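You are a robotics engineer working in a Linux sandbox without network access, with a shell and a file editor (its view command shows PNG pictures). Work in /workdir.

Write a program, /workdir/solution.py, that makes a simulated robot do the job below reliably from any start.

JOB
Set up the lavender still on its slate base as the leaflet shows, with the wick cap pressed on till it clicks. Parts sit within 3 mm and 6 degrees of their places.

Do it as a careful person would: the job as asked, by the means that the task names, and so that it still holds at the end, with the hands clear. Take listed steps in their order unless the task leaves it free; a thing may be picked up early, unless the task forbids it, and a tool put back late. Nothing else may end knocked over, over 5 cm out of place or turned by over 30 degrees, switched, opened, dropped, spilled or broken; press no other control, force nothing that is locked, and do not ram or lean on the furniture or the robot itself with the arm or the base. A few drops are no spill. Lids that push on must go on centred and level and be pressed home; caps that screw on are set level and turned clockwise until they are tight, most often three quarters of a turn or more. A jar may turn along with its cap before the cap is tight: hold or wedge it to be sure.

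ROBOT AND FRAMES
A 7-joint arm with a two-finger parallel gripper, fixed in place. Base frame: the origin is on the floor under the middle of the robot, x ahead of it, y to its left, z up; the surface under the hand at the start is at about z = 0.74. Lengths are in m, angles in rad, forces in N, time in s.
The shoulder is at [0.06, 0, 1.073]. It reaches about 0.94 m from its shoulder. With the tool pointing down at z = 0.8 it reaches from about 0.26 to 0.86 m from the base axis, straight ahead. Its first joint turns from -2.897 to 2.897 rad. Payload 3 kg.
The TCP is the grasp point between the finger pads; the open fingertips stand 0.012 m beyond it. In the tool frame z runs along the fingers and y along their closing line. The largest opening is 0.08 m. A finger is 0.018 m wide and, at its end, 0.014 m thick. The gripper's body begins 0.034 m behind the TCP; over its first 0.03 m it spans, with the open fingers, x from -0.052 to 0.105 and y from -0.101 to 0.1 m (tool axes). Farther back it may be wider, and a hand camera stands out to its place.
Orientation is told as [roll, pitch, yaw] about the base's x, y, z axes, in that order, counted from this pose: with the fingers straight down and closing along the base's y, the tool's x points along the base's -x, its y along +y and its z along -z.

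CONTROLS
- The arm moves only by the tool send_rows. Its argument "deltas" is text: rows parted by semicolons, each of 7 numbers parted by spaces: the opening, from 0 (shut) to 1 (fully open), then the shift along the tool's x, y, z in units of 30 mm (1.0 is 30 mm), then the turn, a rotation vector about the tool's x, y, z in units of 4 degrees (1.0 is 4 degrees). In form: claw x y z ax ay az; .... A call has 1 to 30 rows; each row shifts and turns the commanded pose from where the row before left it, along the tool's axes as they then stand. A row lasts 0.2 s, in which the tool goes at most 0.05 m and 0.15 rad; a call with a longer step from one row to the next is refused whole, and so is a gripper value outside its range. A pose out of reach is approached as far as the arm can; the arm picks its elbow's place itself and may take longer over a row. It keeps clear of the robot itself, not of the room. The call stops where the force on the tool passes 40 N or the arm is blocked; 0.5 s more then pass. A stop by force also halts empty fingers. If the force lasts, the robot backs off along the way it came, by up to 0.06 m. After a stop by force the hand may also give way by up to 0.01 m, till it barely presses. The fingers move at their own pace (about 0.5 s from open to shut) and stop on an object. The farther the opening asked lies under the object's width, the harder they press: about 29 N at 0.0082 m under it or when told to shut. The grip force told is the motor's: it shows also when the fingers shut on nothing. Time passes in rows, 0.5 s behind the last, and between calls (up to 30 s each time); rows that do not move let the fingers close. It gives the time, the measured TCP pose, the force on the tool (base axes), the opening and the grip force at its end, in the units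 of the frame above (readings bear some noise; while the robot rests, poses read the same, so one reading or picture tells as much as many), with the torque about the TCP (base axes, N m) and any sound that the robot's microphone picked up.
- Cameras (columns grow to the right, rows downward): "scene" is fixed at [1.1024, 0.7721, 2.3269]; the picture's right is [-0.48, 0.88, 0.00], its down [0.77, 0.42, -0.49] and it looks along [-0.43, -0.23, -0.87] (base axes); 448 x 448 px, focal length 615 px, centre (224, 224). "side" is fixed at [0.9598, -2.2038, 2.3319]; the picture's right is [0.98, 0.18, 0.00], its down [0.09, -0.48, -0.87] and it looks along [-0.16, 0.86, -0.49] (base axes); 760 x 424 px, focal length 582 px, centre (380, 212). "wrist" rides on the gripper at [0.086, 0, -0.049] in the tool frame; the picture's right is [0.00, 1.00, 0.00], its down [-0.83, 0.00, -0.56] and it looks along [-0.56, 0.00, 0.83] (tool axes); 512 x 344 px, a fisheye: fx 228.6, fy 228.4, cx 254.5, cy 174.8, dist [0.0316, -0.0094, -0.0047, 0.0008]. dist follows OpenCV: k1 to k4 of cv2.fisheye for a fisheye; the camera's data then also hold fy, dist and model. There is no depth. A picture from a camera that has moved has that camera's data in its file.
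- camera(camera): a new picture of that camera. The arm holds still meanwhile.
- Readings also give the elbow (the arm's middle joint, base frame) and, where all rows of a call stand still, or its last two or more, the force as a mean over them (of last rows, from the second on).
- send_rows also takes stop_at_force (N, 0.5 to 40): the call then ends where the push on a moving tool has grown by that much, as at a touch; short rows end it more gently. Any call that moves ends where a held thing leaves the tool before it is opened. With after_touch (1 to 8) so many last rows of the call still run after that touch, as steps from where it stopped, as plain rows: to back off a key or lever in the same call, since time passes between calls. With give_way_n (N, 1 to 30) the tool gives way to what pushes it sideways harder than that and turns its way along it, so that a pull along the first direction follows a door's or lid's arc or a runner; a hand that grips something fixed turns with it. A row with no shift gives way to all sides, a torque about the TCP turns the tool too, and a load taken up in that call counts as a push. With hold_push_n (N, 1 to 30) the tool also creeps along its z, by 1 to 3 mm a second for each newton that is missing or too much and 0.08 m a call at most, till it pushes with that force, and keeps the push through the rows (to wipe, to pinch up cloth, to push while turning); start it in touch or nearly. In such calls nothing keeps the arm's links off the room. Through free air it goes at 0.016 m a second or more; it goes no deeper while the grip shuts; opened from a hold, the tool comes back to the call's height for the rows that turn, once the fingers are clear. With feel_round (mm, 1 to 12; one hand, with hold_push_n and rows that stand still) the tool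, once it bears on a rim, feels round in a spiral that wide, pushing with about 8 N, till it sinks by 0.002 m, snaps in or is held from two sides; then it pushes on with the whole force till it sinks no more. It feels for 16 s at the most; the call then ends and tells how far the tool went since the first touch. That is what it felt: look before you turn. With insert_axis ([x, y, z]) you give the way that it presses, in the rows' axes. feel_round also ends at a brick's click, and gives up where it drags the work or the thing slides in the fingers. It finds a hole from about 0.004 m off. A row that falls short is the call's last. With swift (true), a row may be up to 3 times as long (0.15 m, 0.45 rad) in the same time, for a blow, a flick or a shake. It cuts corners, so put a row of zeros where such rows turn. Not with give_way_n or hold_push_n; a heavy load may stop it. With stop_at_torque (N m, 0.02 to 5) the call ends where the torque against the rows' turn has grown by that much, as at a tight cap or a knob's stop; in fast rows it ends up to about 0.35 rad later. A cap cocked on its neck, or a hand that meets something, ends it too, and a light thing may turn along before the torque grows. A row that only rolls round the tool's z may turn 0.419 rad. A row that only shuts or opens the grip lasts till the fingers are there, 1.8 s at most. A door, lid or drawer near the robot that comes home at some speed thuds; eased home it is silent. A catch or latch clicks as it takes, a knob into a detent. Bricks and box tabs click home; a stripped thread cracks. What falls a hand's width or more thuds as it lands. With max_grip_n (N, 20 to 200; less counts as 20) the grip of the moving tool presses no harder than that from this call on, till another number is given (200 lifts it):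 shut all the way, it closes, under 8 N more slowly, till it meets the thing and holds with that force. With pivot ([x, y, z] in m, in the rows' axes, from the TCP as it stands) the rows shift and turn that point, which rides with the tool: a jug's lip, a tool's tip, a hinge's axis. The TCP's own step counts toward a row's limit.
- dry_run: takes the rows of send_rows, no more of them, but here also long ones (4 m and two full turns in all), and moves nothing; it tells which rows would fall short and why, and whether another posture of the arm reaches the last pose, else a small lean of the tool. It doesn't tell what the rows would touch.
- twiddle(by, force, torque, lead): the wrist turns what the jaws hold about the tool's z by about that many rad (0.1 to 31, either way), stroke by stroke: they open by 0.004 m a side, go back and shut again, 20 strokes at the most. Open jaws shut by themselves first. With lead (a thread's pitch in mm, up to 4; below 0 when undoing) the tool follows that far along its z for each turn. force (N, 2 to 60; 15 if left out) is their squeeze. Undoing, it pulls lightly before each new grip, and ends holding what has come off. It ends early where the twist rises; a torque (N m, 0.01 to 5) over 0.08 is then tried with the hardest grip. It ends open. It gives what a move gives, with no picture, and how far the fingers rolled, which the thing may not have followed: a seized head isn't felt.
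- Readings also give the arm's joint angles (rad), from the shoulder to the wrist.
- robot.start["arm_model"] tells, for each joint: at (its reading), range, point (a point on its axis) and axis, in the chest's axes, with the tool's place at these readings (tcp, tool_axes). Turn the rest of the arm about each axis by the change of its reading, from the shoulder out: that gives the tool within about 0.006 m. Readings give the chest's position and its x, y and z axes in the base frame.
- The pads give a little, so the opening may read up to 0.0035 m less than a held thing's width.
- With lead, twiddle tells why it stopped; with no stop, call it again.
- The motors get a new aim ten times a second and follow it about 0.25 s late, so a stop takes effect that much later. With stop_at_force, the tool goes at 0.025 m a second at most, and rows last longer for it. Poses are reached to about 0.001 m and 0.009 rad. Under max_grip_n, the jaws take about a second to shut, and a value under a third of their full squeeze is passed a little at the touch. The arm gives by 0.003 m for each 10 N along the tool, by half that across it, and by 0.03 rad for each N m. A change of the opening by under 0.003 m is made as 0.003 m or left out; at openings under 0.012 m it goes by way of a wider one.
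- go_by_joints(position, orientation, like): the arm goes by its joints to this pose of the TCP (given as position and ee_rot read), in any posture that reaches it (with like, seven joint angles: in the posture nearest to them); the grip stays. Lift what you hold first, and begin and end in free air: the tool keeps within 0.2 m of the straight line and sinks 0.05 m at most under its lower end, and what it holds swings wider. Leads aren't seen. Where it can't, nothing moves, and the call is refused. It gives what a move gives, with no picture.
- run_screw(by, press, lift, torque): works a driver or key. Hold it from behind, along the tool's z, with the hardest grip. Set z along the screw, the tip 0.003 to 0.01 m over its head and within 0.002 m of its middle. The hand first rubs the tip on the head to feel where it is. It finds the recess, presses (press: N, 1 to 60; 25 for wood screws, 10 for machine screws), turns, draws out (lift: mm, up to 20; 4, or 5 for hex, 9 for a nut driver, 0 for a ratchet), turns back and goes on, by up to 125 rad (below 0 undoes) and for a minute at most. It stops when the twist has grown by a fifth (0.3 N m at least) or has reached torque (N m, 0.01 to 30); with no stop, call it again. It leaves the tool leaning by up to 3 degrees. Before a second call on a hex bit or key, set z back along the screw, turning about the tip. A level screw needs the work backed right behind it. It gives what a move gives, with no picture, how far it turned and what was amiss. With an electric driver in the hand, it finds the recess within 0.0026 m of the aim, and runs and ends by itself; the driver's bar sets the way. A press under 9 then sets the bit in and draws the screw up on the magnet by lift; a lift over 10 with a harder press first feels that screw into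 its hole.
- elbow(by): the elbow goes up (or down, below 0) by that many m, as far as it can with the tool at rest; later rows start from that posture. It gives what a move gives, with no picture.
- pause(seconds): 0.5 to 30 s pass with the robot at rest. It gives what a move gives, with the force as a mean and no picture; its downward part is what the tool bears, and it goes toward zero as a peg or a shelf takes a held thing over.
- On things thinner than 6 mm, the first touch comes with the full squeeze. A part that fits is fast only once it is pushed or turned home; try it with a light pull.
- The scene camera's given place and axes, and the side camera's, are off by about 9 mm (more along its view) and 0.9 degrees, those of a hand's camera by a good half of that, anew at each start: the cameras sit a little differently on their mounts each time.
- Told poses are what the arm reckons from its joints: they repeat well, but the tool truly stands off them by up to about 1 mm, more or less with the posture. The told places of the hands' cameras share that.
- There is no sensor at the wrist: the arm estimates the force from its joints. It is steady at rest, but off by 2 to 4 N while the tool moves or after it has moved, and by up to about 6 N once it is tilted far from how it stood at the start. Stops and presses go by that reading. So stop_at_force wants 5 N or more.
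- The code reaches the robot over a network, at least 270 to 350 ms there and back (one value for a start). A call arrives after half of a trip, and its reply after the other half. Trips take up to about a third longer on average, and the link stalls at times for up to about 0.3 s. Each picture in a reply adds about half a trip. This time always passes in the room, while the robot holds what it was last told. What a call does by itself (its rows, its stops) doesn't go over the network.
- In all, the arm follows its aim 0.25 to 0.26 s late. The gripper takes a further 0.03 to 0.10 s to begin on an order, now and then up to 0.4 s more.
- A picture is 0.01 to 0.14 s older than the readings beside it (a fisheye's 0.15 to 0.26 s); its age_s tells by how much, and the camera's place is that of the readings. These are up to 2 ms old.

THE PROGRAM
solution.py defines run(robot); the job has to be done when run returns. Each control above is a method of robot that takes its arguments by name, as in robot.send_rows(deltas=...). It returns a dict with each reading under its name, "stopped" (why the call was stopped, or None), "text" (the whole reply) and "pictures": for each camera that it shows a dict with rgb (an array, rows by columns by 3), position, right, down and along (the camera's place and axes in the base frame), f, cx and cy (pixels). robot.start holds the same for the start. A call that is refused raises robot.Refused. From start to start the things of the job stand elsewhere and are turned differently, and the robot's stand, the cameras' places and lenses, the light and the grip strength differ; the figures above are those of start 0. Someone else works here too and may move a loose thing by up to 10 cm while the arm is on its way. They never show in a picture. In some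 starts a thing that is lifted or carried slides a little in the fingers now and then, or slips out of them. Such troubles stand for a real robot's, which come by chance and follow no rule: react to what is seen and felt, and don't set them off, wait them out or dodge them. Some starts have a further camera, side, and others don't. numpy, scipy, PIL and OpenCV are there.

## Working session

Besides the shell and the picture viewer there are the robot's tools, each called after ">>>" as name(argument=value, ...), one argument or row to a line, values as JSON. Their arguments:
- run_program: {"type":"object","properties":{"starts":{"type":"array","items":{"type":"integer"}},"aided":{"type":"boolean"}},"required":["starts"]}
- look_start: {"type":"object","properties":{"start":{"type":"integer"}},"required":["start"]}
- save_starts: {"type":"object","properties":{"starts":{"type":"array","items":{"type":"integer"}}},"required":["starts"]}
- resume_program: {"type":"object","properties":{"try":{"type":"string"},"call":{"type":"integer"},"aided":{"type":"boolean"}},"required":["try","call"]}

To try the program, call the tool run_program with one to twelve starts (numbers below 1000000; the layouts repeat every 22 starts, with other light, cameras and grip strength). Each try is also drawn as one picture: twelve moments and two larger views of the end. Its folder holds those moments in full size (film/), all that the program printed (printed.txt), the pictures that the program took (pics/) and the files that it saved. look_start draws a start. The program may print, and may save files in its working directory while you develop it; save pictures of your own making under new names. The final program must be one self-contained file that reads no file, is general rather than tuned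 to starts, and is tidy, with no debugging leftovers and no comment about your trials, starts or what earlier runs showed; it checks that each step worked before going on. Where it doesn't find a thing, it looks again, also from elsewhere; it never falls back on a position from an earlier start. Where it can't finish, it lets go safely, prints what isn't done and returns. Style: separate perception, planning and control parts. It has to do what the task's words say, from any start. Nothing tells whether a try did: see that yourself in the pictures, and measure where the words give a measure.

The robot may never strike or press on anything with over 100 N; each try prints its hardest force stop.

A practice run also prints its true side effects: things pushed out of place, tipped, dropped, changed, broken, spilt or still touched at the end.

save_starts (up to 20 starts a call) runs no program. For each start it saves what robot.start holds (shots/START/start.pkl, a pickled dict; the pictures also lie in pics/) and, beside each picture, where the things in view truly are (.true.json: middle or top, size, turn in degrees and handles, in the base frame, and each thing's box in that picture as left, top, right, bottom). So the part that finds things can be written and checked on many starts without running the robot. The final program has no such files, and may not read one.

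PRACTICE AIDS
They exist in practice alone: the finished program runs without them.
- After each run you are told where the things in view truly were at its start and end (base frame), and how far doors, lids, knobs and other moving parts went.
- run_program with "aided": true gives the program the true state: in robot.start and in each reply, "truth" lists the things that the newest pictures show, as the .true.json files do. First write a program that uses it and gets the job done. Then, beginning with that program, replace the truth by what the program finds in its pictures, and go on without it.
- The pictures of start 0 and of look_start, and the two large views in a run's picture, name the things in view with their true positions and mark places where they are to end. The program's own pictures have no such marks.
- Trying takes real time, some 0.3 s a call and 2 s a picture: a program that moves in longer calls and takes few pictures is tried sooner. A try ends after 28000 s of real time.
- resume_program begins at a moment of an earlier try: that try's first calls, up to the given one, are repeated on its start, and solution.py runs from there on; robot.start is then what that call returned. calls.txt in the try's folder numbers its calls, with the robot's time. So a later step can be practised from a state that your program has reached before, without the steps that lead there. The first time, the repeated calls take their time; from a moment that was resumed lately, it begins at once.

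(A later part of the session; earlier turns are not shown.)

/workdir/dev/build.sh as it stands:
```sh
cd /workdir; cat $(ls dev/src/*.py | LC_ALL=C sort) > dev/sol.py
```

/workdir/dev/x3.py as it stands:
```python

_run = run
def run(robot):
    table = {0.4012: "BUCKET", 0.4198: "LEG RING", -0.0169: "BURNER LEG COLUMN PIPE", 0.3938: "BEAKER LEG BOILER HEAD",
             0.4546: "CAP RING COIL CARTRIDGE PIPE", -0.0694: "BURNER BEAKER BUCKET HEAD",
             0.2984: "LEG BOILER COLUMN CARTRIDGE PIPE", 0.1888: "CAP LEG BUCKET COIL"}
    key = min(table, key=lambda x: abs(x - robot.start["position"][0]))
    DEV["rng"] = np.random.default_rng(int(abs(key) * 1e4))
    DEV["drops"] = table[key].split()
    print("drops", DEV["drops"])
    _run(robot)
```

```bash
cd /workdir/dev/src; cat d1_plan.py d2_parts.py d3_choice.py
```

```text
# ======================================================================================
# Planning
# ======================================================================================

DOWN = np.diag([-1.0, 1.0, -1.0, 1.0])
LOOK_HEIGHT = 60 * MM


class Arm:
    """The arm's kinematics, with the elbow kept up."""

    def __init__(self, start):
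        model = start["arm_model"]
        chest = np.array(start["chest position"])
        self.rest, self.limits = np.array(model["at"]), np.array(model["range"])
        self.points, self.axes = np.array(model["point"]) + chest, unit(np.array(model["axis"]))
        self.tool = pose(np.array(model["tcp"]) + chest,
                         Rotation.from_matrix(np.array(model["tool_axes"]).T).as_rotvec())
        self.shoulder = self.points[0] * [1, 1, 0]

    def forward(self, angles):
        """For rows of joint angles: the tool's pose, and each joint's point and axis."""
        frames = np.tile(np.eye(4), (len(angles), 1, 1))
        points, axes = [], []
        for point, axis, change in zip(self.points, self.axes, (angles - self.rest).T):
            points.append(frames[:, :3, :3] @ point + frames[:, :3, 3])
            axes.append(frames[:, :3, :3] @ axis)
            turn = np.tile(np.eye(4), (len(angles), 1, 1))
            turn[:, :3, :3] = Rotation.from_rotvec(change[:, None] * axis).as_matrix()
            turn[:, :3, 3] = point - turn[:, :3, :3] @ point
            frames = frames @ turn
        return frames @ self.tool, np.stack(points, 1), np.stack(axes, 1)

    def solve(self, tools):
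        """For each pose of the tool: how awkward it is (infinite: out of reach), and the
        joint angles."""
        tools = np.array(tools)
        polar = np.array([self.polar(tool) for tool in tools])
        angles = np.tile([0, 0.4, 0, 1.9, 0, 0.9, 0.0], (len(tools), 1))
        angles[:, 0], angles[:, 6] = polar[:, 0], -polar[:, 3]
        for _ in range(20):
            reached, points, axes = self.forward(angles)
            turns = Rotation.from_matrix(tools[:, :3, :3] @ reached[:, :3, :3].swapaxes(1, 2))
            errors = np.c_[tools[:, :3, 3] - reached[:, :3, 3], 0.3 * turns.as_rotvec()]
            rates = np.concatenate([np.cross(axes, reached[:, None, :3, 3] - points), 0.3 * axes], 2)
            rates[:, 2] = 0
            steps = np.linalg.solve(rates @ rates.swapaxes(1, 2) + 2e-4 * np.eye(7),
                                    rates @ errors[..., None])[..., 0]
            angles += steps / np.maximum(np.abs(steps).max(1, keepdims=True) / 0.3, 1)
        low, high = self.limits.T + [[0.3], [-0.3]]
        low[3], low[5] = 0.62, 0.22
        slack = np.minimum(angles - low, high - angles) * [1, 1, 1, 0.8, 1, 1.5, 1]
        awkward = (np.maximum(1 - slack / 0.4, 0) ** 2).sum(1)
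        feasible = (slack.min(1) > 0) & (np.linalg.norm(errors, axis=1) < MM)
        return np.where(feasible, awkward, np.inf), angles

    def polar(self, tool):
        """A pose as azimuth and distance from the shoulder, height, twist of the wrist and
        two angles of lean. Between two poses the wrist can follow these straight."""
        x, y, height = tool[:3, 3] - self.shoulder
        azimuth, yaw = np.arctan2(y, x), yaw_of(tool @ DOWN)
        middle = -self.limits[6].mean()
        lean = rotvec_of(spin(-yaw) @ tool @ DOWN)
        twist = middle + wrapped(yaw - azimuth - middle)
        return np.array([azimuth, np.hypot(x, y), height, twist, *lean[:2]])

    def tool_at(self, azimuth, distance, height, twist=0.0, roll=0.0, pitch=0.0):
        position = self.shoulder + distance * heading(azimuth) + height * UP
        return upright(position, azimuth + twist) @ pose(rotvec=(roll, pitch, 0)) @ DOWN


@dataclass
class Grip:
    """The tool's pose in a part's frame, the part's width there, and the way (tool axes)
    by which the open hand leaves it."""

    tool: np.ndarray
    width: float
    way: np.ndarray
    cost: float = 0.0

    @property
    def opening(self):
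        return self.width + 14 * MM

    def backed_off(self, tool, distance=LOOK_HEIGHT):
        return tool @ pose(distance * self.way)


@dataclass
class Transfer:
    """A body, a grip on it and the frame to bring it to. `turn` is the one of the body's
    symmetries that suits the grip; `step` is None if the body is only set aside."""

    body: Body
    turn: np.ndarray
    grip: Grip
    target: np.ndarray
    cost: float
    step: "Step" = None

    def tool(self, body):
        return body.frame @ self.turn @ self.grip.tool


class Planner:
    """Finds grips and routes that keep the hand, the arm and the load off the bodies."""

    FAR = 30 * MM

    def __init__(self, arm, level, bodies):
        self.arm, self.level = arm, level
        clouds = [body.cloud() for body in bodies] + [np.zeros((1, 3))]
        self.obstacles = cKDTree(np.concatenate(clouds))

    def clearance(self, points, within=FAR):
        """The table's top is known more exactly than the bodies, so it may be closer."""
        nearest = self.obstacles.query(points, distance_upper_bound=within)[0].min()
        return min(nearest, points[:, 2].min() - self.level + 1.5 * MM, within)

    def cylinder_clearance(self, first, second, radius):
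        middle, axis = (first + second) / 2, unit(second - first)
        half = np.linalg.norm(second - first) / 2
        near = self.obstacles.query_ball_point(middle, np.hypot(half, radius) + self.FAR)
        points = self.obstacles.data[near] - middle
        beyond = [np.abs(points @ axis) - half, np.linalg.norm(np.cross(points, axis), axis=1) - radius]
        lowest = min(first[2], second[2]) - radius * np.linalg.norm(axis[:2])
        return np.hypot(*np.maximum(beyond, 0)).min(initial=min(self.FAR, lowest - self.level))

    def arm_clearance(self, angles):
        """The forearm and the wrist count as cylinders; they bulge to the left."""
        tool, points, axes = (array[0] for array in self.arm.forward(angles[None]))
        wrist, left = points[5], axes[5]
        waist = wrist - 0.2 * axes[4]
        top, crossing, flange = apply(tool, np.outer((-0.29, -0.21, -0.10), UP))
        cylinders = [(points[3], waist, 62 * MM), (waist + 0.03 * left, wrist + 0.08 * left, 48 * MM),
                     (wrist - 0.046 * left, wrist + 0.125 * left, 54 * MM),
                     (wrist, crossing, 50 * MM), (top, flange, 47 * MM)]
        return min(self.cylinder_clearance(*cylinder) for cylinder in cylinders)

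    def lean_costs(self, tools):
        """A quick first judgement of poses by how the hand leans."""
        lean = np.arccos(np.clip(-tools[..., 2, 2], -1, 1))
        lowest = (tools[..., 2, :3] @ PALM.hull.T).min(-1) + tools[..., 2, 3]
        return np.where((lean < 1.35) & (lowest > self.level + 3.5 * MM),
                        3.5 * lean + 2 * np.abs(tools[..., 2, 1]), np.inf)

    def stance_costs(self, tools, grip, costs, limit):
        """Adds to these costs what it takes to reach each pose and to stand there."""
        costs = np.where(costs < limit, costs, np.inf)
        hopeful = np.flatnonzero(np.isfinite(costs))
        if not len(hopeful):
            return costs
        awkward, postures = self.arm.solve(tools[hopeful])
        costs[hopeful] += np.maximum(awkward, self.arm.solve(grip.backed_off(tools[hopeful]))[0])
        sweep = np.array([0, 20 * MM, 40 * MM])[:, None, None] * grip.way
        tips = (finger_cloud(grip.opening) + sweep).reshape(-1, 3)
        least, ample = np.array([[2.4, 5, 5], [8, 20, 30]]) * MM
        for index, posture in zip(hopeful, postures):
            if costs[index] < limit:
                tool = tools[index]
                gaps = np.array([self.clearance(apply(tool, tips), 10 * MM),
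                                 self.clearance(apply(tool, PALM.cloud)),
                                 self.arm_clearance(posture)])
                tight = np.maximum((ample - gaps) / (ample - least), 0)
                costs[index] += np.inf if tight.max() > 1 else (tight ** 2) @ [0.7, 1.5, 1.0]
        return np.where(costs < limit, costs, np.inf)

    def transfer(self, body, grips, targets, target_costs=0.0):
        """The best way to bring the body to one of these frames. None if there is none."""
        turns, holds = body.shape.symmetries(), np.array([grip.tool for grip in grips])[:, None]
        takes, sets = body.frame @ turns @ holds, targets @ holds
        take_costs = self.lean_costs(takes) + [[grip.cost] for grip in grips]
        set_costs = self.lean_costs(sets) + target_costs
        bounds = take_costs.min(1) + set_costs.min(1)
        best, least = None, np.inf
        for index in np.argsort(bounds):
            if bounds[index] >= least:
                break
            grip = grips[index]
            taking = self.stance_costs(takes[index], grip, take_costs[index],
                                       least - set_costs[index].min())
            if np.isinf(taking.min()):
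                continue
            setting = self.stance_costs(sets[index], grip, set_costs[index], least - taking.min())
            first, last = (np.array([self.arm.polar(tool)[3] if np.isfinite(cost) else 0
                                     for tool, cost in zip(tools[index], costs)])
                           for tools, costs in ((takes, taking), (sets, setting)))
            costs = taking[:, None] + setting + 0.05 * abs(first[:, None] - last) + 0.02 * abs(last)
            if costs.min() < least:
                least = costs.min()
                take, target = np.unravel_index(costs.argmin(), costs.shape)
                best = Transfer(body, turns[take], grip, targets[target], least)
        return best

    def free_spots(self, ground, room, count=6):
        """Spots within these corners of the table that have this room round them."""
        spots = grid(*[np.arange(-0.2, 1, 0.02)] * 2).reshape(-1, 2)
        spots = spots[Delaunay(0.85 * ground + 0.15 * ground.mean(0)).find_simplex(spots) >= 0]
        rooms = cKDTree(self.obstacles.data[:, :2]).query(spots)[0]
        merits = np.minimum(rooms, room + 0.08) - 0.15 * abs(np.linalg.norm(spots, axis=1) - 0.62)
        chosen = []
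        for index in np.argsort(-merits):
            if rooms[index] > room and all(np.linalg.norm(spots[index] - at) > 0.08 for at in chosen):
                chosen.append(spots[index])
        return [np.array([*spot, self.level]) for spot in chosen[:count]]

    def route(self, start, goal, opening, load=None):
        """Poses from start to goal: up, across and down, as low as is safe. `load` is a
        body in the tool's frame. None if there is no such route."""
        points = [PALM.cloud, finger_cloud(opening)] + ([load.cloud()] if load else [])
        points = np.concatenate(points)
        points = points[thinned(points, 7 * MM)]
        first, last = self.arm.polar(start), self.arm.polar(goal)
        heights = max(first[2], last[2]) + np.arange(0, 0.33, 0.03)
        options = sorted(itertools.product(heights, (0, 0.04, 0.08, 0.14, 0.22)), key=sum)
        for height, drawn_in in [(0, 0), *options]:
            corners = np.array([first, first, last, last])
            corners[1:3, 2] = np.maximum(corners[1:3, 2], height)
            corners[1:3, 1] = np.minimum(corners[1:3, 1], corners[:, 1].max() - drawn_in)
            path = self.paced(corners)
            if self.is_clear(path, points):
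                return path
        return None

    def paced(self, corners):
        """The poses along these polar corners, a row's step apart, slow at the ends."""
        scales = np.array([corners[:, 1].max(), 1, 1, 0.36, 0.36, 0.36])
        reach = np.r_[0, np.cumsum(np.linalg.norm(np.diff(corners, axis=0) * scales, axis=1) + 1e-9)]
        marks = [0.0]
        while marks[-1] < reach[-1]:
            marks.append(marks[-1] + min(36 * MM, 10 * MM + 0.6 * marks[-1],
                                         5 * MM + 0.4 * (reach[-1] - marks[-1])))
        marks = np.array(marks[1:]) * reach[-1] / marks[-1]
        return [self.arm.tool_at(*place) for place in
                np.stack([np.interp(marks, reach, column) for column in corners.T], 1)]

    def is_clear(self, path, points):
        """More room is needed far from the path's ends than at them."""
        needs = [min(25 * MM, 4 * MM + 0.3 * min(gap(tool, path[0]), gap(tool, path[-1])))
                 for tool in path]
        if any(self.clearance(apply(tool, points), need) < need for tool, need in zip(path, needs)):
            return False
        awkward, postures = self.arm.solve(path)
        reachable = np.isfinite(awkward)
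        return (reachable[reachable.argmax() + 2:-2].all() and reachable[-3:].any()
                and all(self.arm_clearance(angles) >= need for angles, need in zip(postures, needs)))

    def is_tight(self, tool):
        """Whether the arm comes near anything when the hand goes down from this pose."""
        return self.arm_clearance(self.arm.solve([raised(tool, -LOOK_HEIGHT)])[1][0]) < self.FAR


def finger_cloud(opening):
    return np.concatenate([finger.cloud() for finger in fingers(np.eye(4), opening)])


def upward(tool):
    """The direction between the open fingers that is nearest to the part's axis."""
    return unit(tool[2, :3] * [1, 0, 1])


def top_grips(at, width, yaws=(0,), cost=0.0):
    """Grips at a point (mm), from above or leaning about the closing line. A leaning hand
    takes hold higher, so that the fingertips reach no lower."""
    grips = []
    for yaw, pitch in itertools.product(np.radians(yaws), np.radians(range(-40, 41, 8))):
        dip = 12 * (np.cos(pitch) - 1) + 10 * abs(np.sin(pitch))
        tool = upright((np.array(at) + dip * UP) * MM, yaw) @ tip(pitch) @ DOWN
        grips.append(Grip(tool, width * MM, upward(tool), cost))
    return grips


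def wall_grips(radius, height, width, angles):
    return [grip for angle in angles
            for grip in top_grips(radius * heading(np.radians(angle)) + height * UP, width,
                                  (angle + 90, angle - 90), abs(angle - angles[0]) / 60)]


def pipe_grips():
    """Grips on the slanting stretch of the pipe, rolled round it and leaning along it."""
    along, leans, grips = unit(np.array([145, 0, -55.0])), np.radians(range(-56, 57, 8)), []
    for offset, width in ((0, 18), (-10, 18), (10, 18), (-36, 10), (-46, 10), (38, 10), (56, 10)):
        at = (np.array([-5, 0, 84.4]) + offset * along) * MM
        for roll, pitch, yaw in itertools.product(leans, leans, (0, np.pi)):
            tool = pose(at, roll * along) @ tip(pitch) @ spin(yaw) @ DOWN
            grips.append(Grip(tool, width * MM, upward(tool), abs(offset) / 35))
    return grips


# Where a part that has fallen over can be held: point (mm), width (mm), yaws of the hand.
SIDE_HOLDS = {
    BURNER: [((0, 0, 12), 40, [0])],
    BEAKER: [((0, 0, 32), 40, [0]), ((0, 0, 12), 40, [0])],
    CAP: [((0, 0, 10), 26, [0])],
    LEG: [((0, 0, 55), 14, [0]), ((0, 0, 44), 14, [0])],
    BOILER: [((0, 0, 68), 56, [0])],
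    BUCKET: [((0, 48.9, 63), 4, [0, 180])],
    COLUMN: [((0, 0, 42), 56, [0]), ((0, 0, 20), 56, [0])],
    CARTRIDGE: [((0, 0, 10), 44, [0])],
    HEAD: [((0, 0, 54), 19, [0]), ((0, 0, 23), 60, [0])],
    COIL: [((0, 0, 77), 19, range(0, 360, 30))],
    PIPE: [((72.5, 0, 42), 10, [90, 270]), ((-72.5, 0, 94), 10, [90, 270])],
}


@functools.cache
def side_grips(shape):
    """Grips from all round the closing line at which the hand itself clears the part. The
    pads have to reach well past the part's widest line."""
    grips = []
    for at, width, yaws in SIDE_HOLDS.get(shape, []):
        tips = finger_cloud((width + 14) * MM)
        for yaw, pitch, short in itertools.product(np.radians(yaws), np.radians(range(-180, 180, 5)),
                                                   (0, 4, 7, 10, 12.5)):
            tool = upright(np.array(at) * MM, yaw) @ tip(pitch) @ pose(short * MM * UP) @ DOWN
            if (12 - short) * abs(np.sin(pitch)) + 9 * abs(np.cos(pitch)) > 4.5 and all(
                    np.isinf(shape.tree.query(apply(tool, cloud), distance_upper_bound=gap_)[0]).all()
                    for cloud, gap_ in ((tips, 2.5 * MM), (PALM.cloud, 6 * MM))):
                grips.append(Grip(tool, width * MM, -UP, short / 12))
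    return grips


def parking_frames(body, spots):
    """Frames in which the body can be let go on these spots to settle nearer to upright,
    or at least no further from it; each with what it costs."""
    roll = np.arctan2(body.frame[2, 1], -body.frame[2, 0]) * (not body.stands)
    roll = roll * bool(body.shape.period)
    options = []
    for rank, (tilt, margin) in enumerate(body.shape.stable_tilts(roll)):
        if tilt < tilt_of(body.frame) + 0.3 and margin > 0.15:
            options += [(body.shape.resting(tip(tilt + lean) @ spin(roll)), 12 * rank + 9 * abs(lean))
                        for lean in np.radians([0, 10, 20, 30]) if lean < 0.55 * margin]
    return [(upright(spot, yaw) @ rest, cost + 0.1 * index) for index, spot in enumerate(spots)
            for rest, cost in options for yaw in np.radians(range(0, 360, 20))]


@dataclass
class Step:
    """One part of the still: its place in the slate's frame, how deep it sinks in there,
    how it is held, the parts that it rests on, and how far it has to be let fall."""

    name: str
    shape: Shape
    place: np.ndarray
    depth: float
    grips: list
    supports: tuple
    drop: float = 0.0


def leaflet_steps():
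    def step(name, shape, spot, height, depth, grips, *supports, drop=0):
        place = pose((spot + height * UP) * MM)
        return Step(name, shape, place, depth * MM, grips, supports, drop * MM)

    legs = [f"leg {number}" for number in range(1, 7)]
    ring_grips = wall_grips(47.2, 15.5, 7, (30, 10, 50))
    coil_grips = [grip for yaw in range(-165, 181, 15)
                  for grip in top_grips((0, 0, 77), 19, (yaw,), max(0, 1.2 - abs(yaw) / 75))]
    return [
        step("burner", BURNER, FLAME, 18, 4, top_grips((0, 0, 19.5), 40)),
        step("beaker", BEAKER, DROP, 18, 4, top_grips((0, 0, 28), 40)),
        step("wick cap", CAP, FLAME, 40, 7, top_grips((0, 0, 15.5), 26), "burner"),
        *(step(leg, LEG, hole, 7, 11, top_grips((0, 0, 55), 14)) for leg, hole in zip(legs, HOLES)),
        step("flame ring", RING, FLAME, 68, 11, ring_grips, *legs[:3]),
        step("drop ring", RING, DROP, 68, 11, ring_grips, *legs[3:]),
        step("boiler", BOILER, FLAME, 74, 8, top_grips((0, 0, 73.5), 56), "flame ring"),
        step("bucket", BUCKET, DROP, 74, 8, wall_grips(48.9, 60, 4, (0,)), "drop ring"),
        step("column", COLUMN, FLAME, 139, 9, top_grips((0, 0, 40), 56), "boiler"),
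        step("coil", COIL, DROP, 86, 58, coil_grips, "bucket"),
        step("cartridge", CARTRIDGE, FLAME, 153, 38, top_grips((0, 0, 24), 44), "column", drop=29),
        step("head", HEAD, FLAME, 182, 9, top_grips((0, 0, 60), 19), "column"),
        step("pipe", PIPE, 0 * UP, 158, 14, pipe_grips(), "head", "coil"),
    ]


class Strategy:
    """Chooses which part to move next, how to hold it and where to bring it."""

    HARD = 7.0

    def __init__(self, arm, scene):
        self.arm, self.scene = arm, scene

    def planner(self, *without):
        return Planner(self.arm, self.scene.level, self.scene.bodies(*without))

    def grips(self, body):
        usual = next(step.grips for step in self.scene.steps if step.shape is body.shape)
        return usual if tilt_of(body.frame) < 0.3 else usual + side_grips(body.shape)

    def shun(self, transfer):
        """Makes this grip and those like it less welcome."""
        for grip in self.grips(transfer.body):
            if (gap(grip.tool, transfer.grip.tool) < 15 * MM
                    and angle_between(grip.tool, transfer.grip.tool) < 0.25):
                grip.cost += 2

    def direct(self, steps, bodies):
        """The best transfer of one of these bodies to the place of one of these steps."""
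        transfers = []
        for step, body in itertools.product(steps, bodies):
            targets = raised(self.scene.slate.frame @ step.place, step.drop) @ step.shape.turns()
            transfer = self.planner(body).transfer(body, self.grips(body), targets)
            transfers += [replace(transfer, step=step)] if transfer else []
        return min(transfers, key=lambda transfer: transfer.cost, default=None)

    def aside(self, body):
        """The transfer of this body to a holder or a free spot, as near to upright as can be."""
        planner = self.planner(body)
        spots = planner.free_spots(self.scene.ground, body.shape.extent + 15 * MM)
        options = parking_frames(body, spots) + [
            (holder @ turn, 0.0) for holder in self.scene.empty_holders(body.shape)
            for turn in body.shape.turns()]
        if not options:
            return None
        return planner.transfer(body, self.grips(body), *map(np.array, zip(*options)))

    def part_walled_in(self):
        """A loose part that will be hard to get at once the parts before it are built in."""
        ahead = copy.copy(self.scene)
        ahead.loose, ahead.placed = list(ahead.loose), dict(ahead.placed)
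        for step in ahead.steps[:-1]:
            bodies = [body for body in ahead.loose if body.shape is step.shape]
            if step.name in ahead.placed or not bodies:
                continue
            if step.shape is not LEG:
                transfer = Strategy(self.arm, ahead).direct([step], bodies[:1])
                if transfer is None or transfer.cost > self.HARD:
                    return bodies[0]
            ahead.loose.remove(bodies[0])
            ahead.placed[step.name] = Body(step.shape, step.place)
        return None

    def next_transfer(self, step):
        """Other loose parts are first cleared off the slate, from the top down. A stray part
        comes before the others of its kind, and may go to any of their places. Where no part
        can go straight to its place, it or a neighbour is set aside."""
        scene = self.scene
        on_slate = [body for body in scene.loose if scene.slate.covers(body.middle[None])[0]]
        top = max(on_slate, key=lambda body: body.middle[2], default=None)
        if top and top.shape is not step.shape and (transfer := self.aside(top)):
            return transfer
        bodies = [body for body in scene.loose if body.shape is step.shape]
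        if not bodies:
            raise Trouble(f"the {step.name} is missing")
        strays = [body for body in bodies if body in on_slate or not body.stands][:1]
        wanted = (strays or bodies)[0]
        nearest = sorted(scene.loose, key=lambda body: level_gap(body.frame, wanted.frame))
        return (self.direct(scene.open_steps(step.shape) if strays else [step], strays or bodies)
                or next(filter(None, map(self.aside, nearest[:4])), None))
```

```bash
cd /workdir/dev/src; cat e1_hand.py g_dev.py
```

```text
# ======================================================================================
# Control
# ======================================================================================

def straight(start, goal, step, turn=0.1):
    """Poses on the straight way from start to goal, at most `step` and `turn` apart."""
    rotvec = rotvec_of(inverse(start) @ goal)
    count = int(max(gap(start, goal) / step, np.linalg.norm(rotvec) / turn)) + 1
    return [shifted(start @ pose(rotvec=share * rotvec), share * (goal - start)[:3, 3])
            for share in np.arange(1, count + 1) / count]


class Hand:
    """Moves the tool and the fingers. Each move counts from the measured pose, so that a
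    series of short moves works off what friction leaves over."""

    ROW_SHIFT, ROW_TURN, ROWS, SPAN = 30 * MM, np.radians(4), 30, 80 * MM

    def __init__(self, robot):
        self.robot, self.reading = robot, robot.start
        self.asked, self.held_width, self.heard_click = self.width, None, False

    @property
    def tool(self):
        turn = Rotation.from_euler("xyz", self.reading["ee_rot"]).as_rotvec()
        return pose(self.reading["position"], turn) @ DOWN

    @property
    def width(self):
        return self.reading["gripper_width"]

    def send(self, steps, openings=None, **options):
        """Sends steps in the tool's own axes. Tells whether they all ran."""
        rows = [[min(opening / self.SPAN, 1), *step[:3, 3] / self.ROW_SHIFT,
                 *rotvec_of(step) / self.ROW_TURN]
                for step, opening in zip(steps, openings or itertools.repeat(self.asked))]
        for first in range(0, len(rows), self.ROWS):
            text = "; ".join(" ".join(f"{value:.5f}" for value in row)
                             for row in rows[first:first + self.ROWS])
            self.reading = self.robot.send_rows(deltas=text, **options)
            dev_call(self, rows, options)  # DEV
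            self.heard_click |= any(word in str(self.reading.get("heard")) for word in ("snap", "click"))
            if self.held_width and self.width < 0.5 * self.held_width:
                self.held_width = None
                raise Trouble("a part slipped out of the fingers")
            if self.reading["stopped"]:
                return False
        return True

    def follow(self, path, rests=0, **options):
        poses = [self.tool]
        for goal in path:
            poses += straight(poses[-1], goal, 45 * MM, 0.14)
        steps = [inverse(here) @ there for here, there in zip(poses, poses[1:])]
        return self.send(steps + rests * [np.eye(4)], **options)

    def travel(self, path):
        if not self.follow(path, rests=2) or gap(self.tool, path[-1]) > 8 * MM:
            raise Blocked("the arm didn't get to where it was sent")

    def take_posture(self, angles):
        """Goes to these joint angles in small steps, while the tool stays where it is."""
        first, here = np.array(self.reading["joint angles"]), self.reading
        count = int(np.abs(angles - first).max() / 0.4) + 1
        with contextlib.suppress(self.robot.Refused):
            for like in np.linspace(first, angles, count + 1)[1:]:
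                self.reading = self.robot.go_by_joints(
                    position=here["position"], orientation=here["ee_rot"], like=like.tolist())
                dev_call(self, [], dict(posture=self.reading["joint angles"]))  # DEV

    def withdraw(self, distance=LOOK_HEIGHT, way=UP):
        """Straight away along this direction, slowly at first."""
        start = self.tool
        clear = shifted(start, min(distance, 18 * MM) * way)
        self.follow(straight(start, clear, 5 * MM)
                    + straight(clear, shifted(start, distance * way), 15 * MM), rests=2)

    def approach(self, goal, distances, way=UP):
        """Nears the goal by way of these distances from it. Tells whether it touched nothing."""
        return all(self.follow([shifted(goal, distance * way)], stop_at_force=8)
                   for distance in distances)

    def sink(self, depth):
        """Straight down by this depth at most. Tells whether it touched something."""
        path = straight(self.tool, raised(self.tool, -depth), 3 * MM)
        return not self.follow(path, stop_at_force=6)

    def press(self, force, shift=(0, 0, 0), rows=4, **options):
        """Pushes straight down with this force, while it moves sideways by `shift`."""
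        axes = self.tool[:3, :3]
        self.send(rows * [pose(np.array(shift) @ axes / rows)], hold_push_n=force,
                  insert_axis=(-UP @ axes).tolist(), **options)

    def set_fingers(self, *openings):
        self.held_width = None
        self.send(len(openings) * [np.eye(4)], openings)
        self.asked = openings[-1]

    def grasp(self, width):
        """Shuts, gently at first. Tells whether a thing of this width is in the fingers."""
        self.set_fingers(width + 6 * MM, width + 2 * MM, 0, 0)
        if max(width - 6 * MM, 0.8 * MM) < self.width < width + 3 * MM:
            self.held_width = self.width
        return bool(self.held_width)

    def let_go(self, grip):
        """Opens, gently at first, and leaves the way that the grip allows."""
        self.set_fingers(*[self.width + 3.2 * MM] * 2, grip.opening)
        self.withdraw(way=self.tool[:3, :3] @ grip.way)


class Camera:
    """Takes views with the hand camera."""

    def __init__(self, robot, hand):
        self.robot, self.hand = robot, hand
        self.mount, self.table, self.offsets = CAMERA_MOUNT, None, []

    def look(self):
        """The camera's told pose is finer than the tool's, but stands off it by a fixed shift."""
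        reply = self.robot.camera(camera="wrist")
        picture = reply["pictures"]["wrist"]
        axes = np.array([picture[key] for key in ("right", "down", "along")]).T
        tool = pose(picture["position"], Rotation.from_matrix(axes).as_rotvec())
        tool = tool @ inverse(CAMERA_MOUNT)
        self.offsets.append((self.hand.tool - tool)[:3, 3])
        view = View(picture, shifted(tool, np.median(self.offsets, 0)), self.hand.width, self.mount)
        if self.table is not None:
            view.odds = colour_odds(view, self.table)
        dev_picture(self, view, reply)  # DEV
        return view

    def learn_colours(self, views):
        self.table = table_tint(views)
        for view in views:
            view.odds = colour_odds(view, self.table)

    def remount(self, mount, views):
        self.mount = mount
        for view in views:
            view.camera = view.tool @ mount


class Station:
    """The hand, the camera and what is known of the table, for the parts of the job to share."""

    def __init__(self, robot):
        self.hand, self.arm, self.scene = Hand(robot), Arm(robot.start), Scene(leaflet_steps())
        self.camera = Camera(robot, self.hand)

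    def planner(self, *without):
        return Planner(self.arm, self.scene.level, self.scene.bodies(*without))

    def raise_elbow(self):
        """Routes are planned for a raised elbow, but it drifts aside as the arm moves."""
        awkward, (planned,) = self.arm.solve([self.hand.tool])
        wrists = self.arm.forward(np.array([planned, self.hand.reading["joint angles"]]))[1][:, 5]
        if np.isfinite(awkward[0]) and np.linalg.norm(wrists[0] - wrists[1]) > 8 * MM:
            self.hand.take_posture(planned)

    def route(self, goal, load=None):
        if load is None:
            self.raise_elbow()
        return self.planner().route(self.hand.tool, goal, self.hand.width, load)

    def go(self, goal, load=None):
        path = self.route(goal, load)
        if path is None:
            raise Blocked("there is no clear route")
        dev_drop(self, path, load)  # DEV
        far = [index for index, tool in enumerate(path) if gap(tool, goal) > 60 * MM]
        if far and self.planner().is_tight(goal):
            self.hand.travel(path[:far[-1] + 1])
            self.raise_elbow()
            path = path[far[-1] + 1:]
        self.hand.travel(path)
import pickle as _pickle, sys as _sys, time as _time, resource as _resource  # DEV
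DEV = dict(calls=0, pics=0, on=False)  # DEV
def _fmt(v):  # DEV
    if isinstance(v, Body): v = v.frame  # DEV
    if isinstance(v, np.ndarray) and v.shape == (4, 4): return f"{np.round(v[:3, 3] * 1000, 1).tolist()}/{np.round(np.degrees(rotvec_of(v)), 1).tolist()}"  # DEV
    if isinstance(v, np.ndarray): return str(np.round(v * 1000, 1).tolist())  # DEV
    if isinstance(v, float): return f"{v:.3g}"  # DEV
    if isinstance(v, str) and "\n" in v: return " | ".join(l for l in v.split("\n") if not l.startswith(("clock", "position", "ee_rot", "wrist_t", "gripper_", "joint", "elbow", "chest", "contact_f")))  # DEV
    return str(v)  # DEV
def _names(): return {v: k for k, v in globals().items() if isinstance(v, Shape)}  # DEV
def _log(entry, line):  # DEV
    if not DEV["on"]:  # DEV
        if DEV.get("print"): print(line)  # DEV
        return  # DEV
    with open("log.pkl", "ab") as f: _pickle.dump(entry, f)  # DEV
    with open("log.txt", "a") as f: f.write(line + "\n")  # DEV
def dev_call(hand, rows, options):  # DEV
    r = hand.reading; DEV["calls"] += 1  # DEV
    _log(dict(kind="call", rows=np.array(rows), options=options, reading={k: v for k, v in r.items() if k != "pictures"}),  # DEV
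         f"   c{DEV['calls']} t{r['clock']} n{len(rows)} { {k: v for k, v in options.items() if k != 'insert_axis'} or ''} p{r['position']} F{r['contact_force']} w{r['gripper_width']} g{r['gripper_force']} {_fmt(r['text'])}")  # DEV
def dev_picture(camera, view, reply):  # DEV
    f = _sys._getframe(2); tag = f.f_code.co_name; DEV["calls"] += 1; DEV["pics"] += 1  # DEV
    _log(dict(kind="pic", tag=tag, step=DEV.get("step"), picture=reply["pictures"]["wrist"], tool=view.tool, opening=view.opening, truth=reply.get("truth"), mount=camera.mount, table=camera.table),  # DEV
         f"   pic {DEV['pics'] - 1} {tag} {_resource.getrusage(0).ru_maxrss // 1024}MB")  # DEV
def dev_note(kind, **what):  # DEV
    _log(dict(kind=kind, step=DEV.get("step"), **{k: v.frame if isinstance(v, Body) else v for k, v in what.items()}), f"{kind} [{DEV.get('step')}] " + " ".join(f"{k}={_fmt(v)}" for k, v in what.items()))  # DEV
def dev_scene(scene, kind="scene"):  # DEV
    n = _names(); pack = lambda bodies: [(n[b.shape], b.frame) for b in bodies]  # DEV
    _log(dict(kind=kind, step=DEV.get("step"), slate=scene.slate and scene.slate.frame, fixtures=pack(scene.fixtures), loose=pack(scene.loose), placed={k: b.frame for k, b in scene.placed.items()}, ground=scene.ground),  # DEV
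         kind + f" placed {len(scene.placed)} missing {[s.name for s in scene.missing()]} " + " ".join(f"{n[b.shape]}{np.round(b.middle, 3).tolist()}t{np.degrees(tilt_of(b.frame)):.0f}" for b in scene.loose if not b.stands))  # DEV
def dev_state(job):  # DEV
    dev_scene(job.scene, "state"); s = job.scene; c = job.station.camera; n = _names()  # DEV
    _log(dict(kind="more", call=DEV["calls"], step=DEV["step"], finished=set(s.finished), rack_holes=s.rack_holes, last_rests={n[k]: v for k, v in s.last_rests.items()}, mount=c.mount, table=c.table, offsets=c.offsets, click=job.hand.heard_click, start=DEV.get("start")), f"round at call {DEV['calls']}")  # DEV
def dev_drop(station, path, load):  # DEV
    if load is None or not DEV.get("drops"): return  # DEV
    name = _names()[load.shape]  # DEV
    if name not in DEV["drops"] or DEV["rng"].random() > (0.35 if name == "LEG" else 1): return  # DEV
    DEV["drops"].remove(name); hand = station.hand  # DEV
    k = int(DEV["rng"].uniform(0, 0.75) * len(path)); poses = [hand.tool, *path[:k + 2]]  # DEV
    steps = [inverse(a) @ b for a, b in zip(poses, poses[1:])]; w = hand.width + 10 * MM  # DEV
    dev_note("drop", name=name, at=poses[-1] @ load.frame, k=k, n=len(path))  # DEV
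    hand.held_width = None; hand.send(steps + [np.eye(4)], [0] * (len(steps) - 2) + [w] * 3); hand.asked = w  # DEV
    raise Trouble("a part slipped out of the fingers")  # DEV
```

```bash
cd /workdir/dev/src; cat f1_job.py
```

```text
# ======================================================================================
# The job
# ======================================================================================

class Scout:
    """Carries the camera about to find things."""

    SURVEY_HEIGHT = 1.05
    # Azimuth (degrees) and distance from the shoulder.
    SURVEY_STOPS = [(0, 0.40), (24, 0.40), (48, 0.40), (72, 0.40), (96, 0.40),
                    (92, 0.62), (70, 0.62), (48, 0.62), (26, 0.62), (4, 0.62)]
    SURVEY_STRETCH = (0.4, 0.4), 0.6
    # Over a spot: drawn in by, twist, pitch.
    CALIBRATION_STOPS = [(0.03, -1.4, 0), (0, 0, 0.35), (0.05, 0, -0.15),
                         (0, 1.5, 0), (0, 3.0, 0), (0, 3.0, -0.3)]
    ROUND_STOPS = [(0, -1.4, 0), (0.02, 0, 0), (0, 1.5, 0), (0, 3.0, 0)]

    def __init__(self, station):
        self.station, self.scene, self.surveys = station, station.scene, 0

    def views_from(self, tools):
        station, views = self.station, []
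        station.hand.set_fingers(Hand.SPAN)
        for tool in tools:
            path = station.route(tool)
            try:
                if path is not None:
                    station.hand.travel(path)
                    views.append(station.camera.look())
            except Blocked:
                station.hand.withdraw()
        return views

    def survey(self):
        """Views of the whole table, from other places each time."""
        aside, twist = [(0, 0), (10, 0.7), (-8, -0.7)][self.surveys % 3]
        self.surveys += 1
        return self.views_from(
            self.station.arm.tool_at(np.radians(azimuth + aside), distance, self.SURVEY_HEIGHT, twist)
            for azimuth, distance in self.SURVEY_STOPS)

    def look_round(self, spot, stops=ROUND_STOPS):
        """Close views of a spot from all sides. Where the arm needs it, the hand stays
        higher, leans outward or stands off the spot."""
        arm, scene, tools = self.station.arm, self.scene, []
        azimuth, distance = arm.polar(pose(spot) @ DOWN)[:2]
        tops = [body.cloud()[:, 2].max() for body in scene.near(pose(spot))
                if body.shape is not LEAFLET]
        height = max(0.16, max(tops, default=0) + 0.045 - scene.level)
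        ways = grid([0, 0.04, 0.08, 0.12], [0, 0.15, 0.3, 0.45], [0, -0.05, 0.05, 0.1]).reshape(-1, 3)
        for drawn_in, twist, pitch in stops:
            options = [arm.tool_at(azimuth, distance - drawn_in - off - (height + rise) * np.tan(lean),
                                   scene.level + height + rise, twist,
                                   -lean * np.sin(twist), pitch - lean * np.cos(twist))
                       for rise, lean, off in ways]
            tools.append(options[np.argmin(0.4 * arm.solve(options)[0] + np.abs(ways) @ [10, 2, 10])])
        return self.views_from(tools)

    def explore(self):
        """Finds the slate, calibrates the camera on it and finds the parts."""
        camera, scene = self.station.camera, self.scene
        for _ in range(4):
            scene.slate, scene.fixtures = None, []
            views = self.survey()
            camera.learn_colours(views)
            if self.find_base(views) and self.calibrate(views):
                break
        else:
            raise Trouble("the slate wasn't found")
        found = scene.take_stock(views, *self.SURVEY_STRETCH) or self.follow_leads([])
        if not (found or any(self.search() for _ in range(3))):
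            raise Trouble(f"not to be found: {', '.join(step.name for step in scene.missing())}")

    def find_base(self, views):
        scene = self.scene
        volume = ColourVolume(views, *self.SURVEY_STRETCH, scene.level)
        scene.slate = find_slate(volume, views)
        if scene.slate:
            scene.fixtures += filter(None, [find_leaflet(volume, views, [scene.slate])])
        return scene.slate

    def calibrate(self, earlier_views):
        views = self.look_round(self.scene.slate.middle, self.CALIBRATION_STOPS)
        slate = self.scene.slate
        for _ in range(3):
            mount, slate, spread = calibrate(views, slate)
            dev_note("cal", spread=spread, mount=mount, slate=slate.frame)  # DEV
            self.station.camera.remount(mount if spread < 2 else CAMERA_MOUNT, views + earlier_views)
        self.scene.slate = slate
        return spread < 0.35

    def examine(self, spot, visited):
        visited.append(spot[:2])
        views = self.look_round(spot)
        self.scene.inspect_near(views, spot)
        return bool(views) and self.scene.take_stock(views, spot, 0.22)

    def follow_leads(self, visited):
        """Looks closer at the likeliest spots not yet visited, till all is accounted for."""
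        leads = list(self.scene.leads)
        for _ in range(3):
            leads = [lead for lead in leads
                     if all(np.linalg.norm(lead[:2] - spot) > 0.06 for spot in visited)]
            if not leads:
                return False
            if self.examine(leads[0], visited):
                return True
            leads = self.scene.leads[:1] + leads
        return False

    def search(self, spot=None):
        """Looks round the spot and then, while something is missing, all over the table.
        Tells whether everything is accounted for."""
        visited = []
        return (spot is not None and (self.examine(spot, visited) or self.follow_leads(visited))
                or self.scene.take_stock(self.survey(), *self.SURVEY_STRETCH)
                or self.follow_leads(visited))


class Fitter:
    """Takes parts and sets them down. The load is the held part in the tool's frame."""

    SEATED = 1.8 * MM

    def __init__(self, station):
        self.station, self.hand, self.scene = station, station.hand, station.scene
        self.look = station.camera.look
        self.transfer, self.load, self.load_as_taken = None, None, None

    # ---- Taking a part -------------------------------------------------------------------

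    def line_up(self, plan):
        """Brings the hand over the part of the transfer that `plan` gives and finds the part
        there exactly. Where it turns out to be turned or shifted, plans again."""
        scene, turn = self.scene, np.pi
        for _ in range(5):
            self.transfer = transfer = plan()
            if transfer is None:
                raise Trouble("there is no way to take the part")
            expected, grip = transfer.body, transfer.grip
            self.hand.set_fingers(grip.opening)
            self.station.go(grip.backed_off(transfer.tool(expected)))
            if not (expected.stands and expected.shape in (RING, COIL)):
                turn = 0.12
            views, others = [self.look()], scene.near(expected.frame, expected)
            body, quality = settle(expected, views, 6 * MM, others, turn)
            if quality < 0.55:
                body, quality = best_of([(body, quality), settle(expected, views, 14 * MM, others)])
            dev_note("look", body=body, was=expected, quality=quality, grip=grip.tool, cost=transfer.cost, to=transfer.step and transfer.step.name)  # DEV
            if quality < PLAUSIBLE:
                raise Trouble("a part isn't where it was", expected.middle)
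            scene.loose[scene.loose.index(expected)] = transfer.body = body
            if angle_between(expected.frame, body.frame) < 0.1 and gap(expected.frame, body.frame) < 7 * MM:
                return transfer
            turn = 0.12
        raise Trouble("a part can't be made out", expected.middle)

    def take(self):
        hand, transfer = self.hand, self.transfer
        body, grip = transfer.body, transfer.grip
        goal = transfer.tool(body)
        way = goal[:3, :3] @ grip.way
        if not (hand.approach(goal, np.array([40, 22, 8, 0]) * MM, way) and hand.grasp(grip.width)):
            hand.set_fingers(grip.opening)
            hand.withdraw(way=way)
            raise Blocked("the fingers didn't get hold of a part", body.middle)
        view = self.look()
        self.scene.forget(body)
        held = inverse(view.tool) @ body.frame @ transfer.turn
        dev_note("shut", held=held, shown=refine(body, [view], IN_SEAT)[1])  # DEV
        centred = (inverse(grip.tool) - held)[1, 3]
        self.load = self.load_as_taken = Body(body.shape, shifted(held, (0, centred, 0)))
        hand.withdraw()

    # ---- Setting it down -----------------------------------------------------------------

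    def check_load(self):
        view = self.look()
        self.load = fit_load(self.load, view)
        return view

    def carry(self, target, depth):
        """Brings the load over the target. Gives a view from there."""
        self.station.go(raised(target @ inverse(self.load.frame), depth + 30 * MM), self.load)
        return self.check_load()

    def slate_in(self, view, *in_front):
        scene = self.scene
        slate, shown = refine(scene.slate, [view], ON_TABLE, [*in_front, *scene.built()])
        dev_note("slate", slate=slate, was=scene.slate, shown=shown)  # DEV
        if shown < 0.45:
            raise Trouble("the slate isn't where it was", scene.slate.middle)
        if gap(slate.frame, scene.slate.frame) > 1.5 * MM:
            scene.slate = slate
        return slate

    def insert(self, target, depth, feel):
        """Lowers the load into its seat at the target. Gives how far it then stands proud."""
        hand, goal = self.hand, target @ inverse(self.load.frame)

        def proud():
            return (hand.tool @ self.load.frame - target)[2, 3]

        if (hand.approach(goal, depth + np.array([16, 8, 2.5]) * MM)
                and not hand.sink((hand.tool - goal)[2, 3] + 8 * MM)):
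            self.load = self.load_as_taken
            dev_note("sunk", touched=False)  # DEV
            return np.inf
        dev_note("sunk", proud=proud() * 1000, miss=(hand.tool @ self.load.frame - target)[:3, 3])  # DEV
        if proud() > self.SEATED:
            self.check_load()
        if proud() > self.SEATED:
            hand.press(10)
            dev_note("pushed", proud=proud() * 1000)  # DEV
        if proud() > self.SEATED and feel:
            hand.press(10, rows=5, feel_round=4)
            dev_note("felt", proud=proud() * 1000, text=hand.reading["text"])  # DEV
        return proud()

    def hover(self, target):
        """Lowers the load to a target at which it is to touch nothing."""
        goal = target @ inverse(self.load.frame)
        return 0.0 if self.hand.approach(goal, np.array([24, 16, 11, 5, 0]) * MM) else np.inf

    def install(self):
        scene, hand, step = self.scene, self.hand, self.transfer.step
        turn = inverse(raised(scene.slate.frame @ step.place, step.drop)) @ self.transfer.target
        place = scene.seat(step) @ turn
        for attempt in range(3):
            view = self.carry(scene.slate.frame @ place, step.depth)
            slate = self.slate_in(view, Body(step.shape, view.tool @ self.load.frame))
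            if step.drop:
                proud = self.hover(raised(slate.frame @ place, step.drop))
            else:
                proud = self.insert(slate.frame @ place, step.depth, feel=attempt > 0)
            if (proud < np.clip(0.4 * step.depth, self.SEATED, 4.5 * MM)
                    or step.shape is CAP and hand.heard_click):
                break
            hand.withdraw(step.depth + 30 * MM)
        else:
            raise Trouble(f"the {step.name} won't go in", slate.middle)
        hand.let_go(self.transfer.grip)
        scene.placed[step.name] = Body(step.shape, place)
        if proud > self.SEATED and step.shape is not CAP:
            raise Trouble(f"the {step.name} may sit high", (slate.frame @ place)[:3, 3])

    def set_down(self, target):
        """Sets the load down on the table or in a holder; it has to be found again."""
        depth = 14 * MM
        for attempt in range(3):
            if attempt:
                self.hand.withdraw(depth + 30 * MM)
            self.carry(target, depth)
            if self.insert(target, depth, feel=attempt > 0) < 6 * MM:
                break
        self.hand.let_go(self.transfer.grip)
        self.scene.last_rests[self.load.shape] = [target]

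    # ---- Finishing and checking a step ---------------------------------------------------

    def measure(self, step):
        """The placed part, as a view from where the hand is shows it."""
        scene, view = self.scene, self.look()
        slate, others = self.slate_in(view), scene.built(step.name)
        part = Body(step.shape, slate.frame @ scene.placed[step.name].frame)
        part, _ = search(part, [view], shifts_within(3 * MM if step.drop else MM, 0.5 * MM), others)
        part, shown = refine(part, [view], IN_SEAT, others)
        dev_note("measure", off=inverse(slate.frame @ step.place) @ part.frame, shown=shown, misfit=misfit(part.frame, slate.frame @ scene.aim(step), step.shape))  # DEV
        if shown < 0.35:
            raise Trouble(f"the {step.name} isn't seen in its place", part.middle)
        scene.placed[step.name] = Body(step.shape, inverse(slate.frame) @ part.frame)
        return misfit(part.frame, slate.frame @ scene.aim(step), step.shape)

    def stance_over(self, step, height, opening):
        """Brings the hand over a placed part. Gives the pose at which the lowest edge of
        the fingertips is at this height on the part's axis."""
        part = Body(step.shape, self.scene.slate.frame @ self.scene.placed[step.name].frame)
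        grips = [Grip(tool, opening - 14 * MM, upward(tool))
                 for pitch in np.radians(range(-32, 33, 8))
                 for tool in [pose(height * UP) @ tip(pitch) @ DOWN
                              @ pose((9 * MM * np.sign(pitch), 0, -12 * MM))]]
        transfer = self.station.planner(step.name).transfer(part, grips, part.frame @ part.shape.turns())
        if transfer is None:
            raise Trouble(f"the {step.name} can't be reached")
        self.hand.set_fingers(opening)
        self.station.go(raised(transfer.tool(part), 30 * MM))
        return transfer.tool(part)

    def touch(self, goal):
        hand = self.hand
        if hand.approach(goal, np.array([16, 8, 3]) * MM) and hand.sink(8 * MM):
            return
        hand.withdraw()
        raise Trouble("the fingertips didn't meet the part where it should be")

    def press_home(self, step):
        """Presses on the cap, to both sides of its wick, till it clicks."""
        hand = self.hand
        self.touch(self.stance_over(step, 18 * MM, 12.5 * MM))
        for force in (12, 18, 22, 26, 30):
            if hand.heard_click:
                break
            hand.press(force)
        dev_note("pressed", clicked=hand.heard_click, force=force)  # DEV
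        hand.withdraw()
        if not hand.heard_click:
            raise Trouble(f"the {step.name} didn't click")

    def centre(self, step):
        """Slides a part that was let fall to the middle of its place with a light touch."""
        scene = self.scene
        goal = self.stance_over(step, step.shape.high[2], 0)
        self.touch(goal)
        off = (scene.placed[step.name].frame - step.place)[:3, 3] * [1, 1, 0]
        self.hand.press(4, -scene.slate.frame[:3, :3] @ off)
        self.hand.withdraw()
        self.hand.set_fingers(Hand.SPAN)

    def finish(self, step):
        """Checks that the part sits well, and does what is left to do for it."""
        off = self.measure(step)
        for _ in range(4):
            if step.drop and off > 0.6:
                self.centre(step)
                off = self.measure(step)
        if off > SITS_WELL:
            raise Trouble(f"the {step.name} sits badly", apply(self.scene.slate.frame, step.place[:3, 3]))
        if step.shape is CAP and not self.hand.heard_click:
            self.press_home(step)


class Job:
    """Takes the leaflet's steps in their order and deals with what goes wrong."""

    ROUNDS_A_STEP = 12

    def __init__(self, robot):
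        self.station = Station(robot)
        self.scout, self.fitter = Scout(self.station), Fitter(self.station)
        self.hand, self.scene = self.station.hand, self.station.scene
        self.strategy = Strategy(self.station.arm, self.scene)
        self.looked_ahead = False

    def undone(self):
        return [step for step in self.scene.steps if step.name not in self.scene.finished]

    def move_part(self, plan):
        """One transfer, as `plan` gives it. If it fails, the part goes back to where it was."""
        fitter = self.fitter
        try:
            transfer = fitter.line_up(plan)
            fitter.take()
            if transfer.step:
                fitter.install()
            else:
                fitter.set_down(transfer.target)
                self.scout.search(transfer.target[:3, 3])
        except Trouble as trouble:
            if isinstance(trouble, Blocked):
                self.strategy.shun(fitter.transfer)
            if self.hand.held_width:
                self.hand.withdraw(30 * MM)
                fitter.set_down(transfer.body.frame @ transfer.turn)
                self.scene.loose.append(transfer.body)
            if fitter.transfer and fitter.transfer.body in self.scene.loose and not fitter.transfer.body.stands:
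                self.scene.forget(fitter.transfer.body)
            raise

    def look_ahead(self):
        """Before the still grows tall, moves a part out from behind it."""
        body = self.strategy.part_walled_in()
        self.looked_ahead = body is None or self.strategy.aside(body) is None
        if not self.looked_ahead:
            self.move_part(lambda: self.strategy.aside(self.scene.loose_near(body)))

    def advance(self):
        """Finishes a part that has been placed, or else moves the next one."""
        undone = self.undone()
        step = next((step for step in undone if step.name in self.scene.placed), undone[0])
        if step.name in self.scene.placed:
            self.fitter.finish(step)
            self.scene.finished.add(step.name)
        elif step.shape is LEG and not self.looked_ahead:
            self.look_ahead()
        else:
            self.move_part(lambda: self.strategy.next_transfer(step))
        if not self.undone():
            self.scout.search(self.scene.slate.middle)

    def run(self):
        self.scout.explore()
        rounds = Counter()
        while self.undone():
            name = self.undone()[0].name
            DEV["step"] = name  # DEV
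            dev_state(self)  # DEV
            rounds[name] += 1
            if rounds[name] > self.ROUNDS_A_STEP:
                raise Trouble(f"the {name} has been tried often enough")
            try:
                self.advance()
            except Trouble as trouble:
                print(f"At the {name}: {trouble}.")
                dev_note("trouble", what=str(trouble), tool=self.hand.tool)  # DEV
                dev_scene(self.scene, "before")  # DEV
                spot = self.hand.tool[:3, 3] if trouble.spot is None else trouble.spot
                self.step_back(40 * MM)
                self.scout.search(spot)

    def step_back(self, height=0.1):
        """Sets down whatever is still held, and takes the hand away."""
        hand = self.hand
        if hand.held_width:
            hand.sink(hand.tool[2, 3] - self.scene.level)
            hand.set_fingers(hand.width + 14 * MM)
        hand.withdraw(height)


def run(robot):
    DEV["on"] = True; DEV["start"] = {k: v for k, v in robot.start.items() if k in ("arm_model", "chest position")}  # DEV
    job = Job(robot)
    for part in (job.run, job.step_back):
        try:
            part()
        except (Trouble, robot.Refused) as trouble:
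            print(f"Stopped: {trouble}.")
    undone = [step.name for step in job.undone()]
    print(f"Not done: {', '.join(undone)}." if undone else "The still is set up.")
```

```bash
cd /workdir; sh dev/build.sh; cp solution.py dev/solution_v3_standalone.py; cat dev/sol.py dev/x3.py > solution.py; python -c "import ast;ast.parse(open('solution.py').read())"
```

```text
(no output)
```

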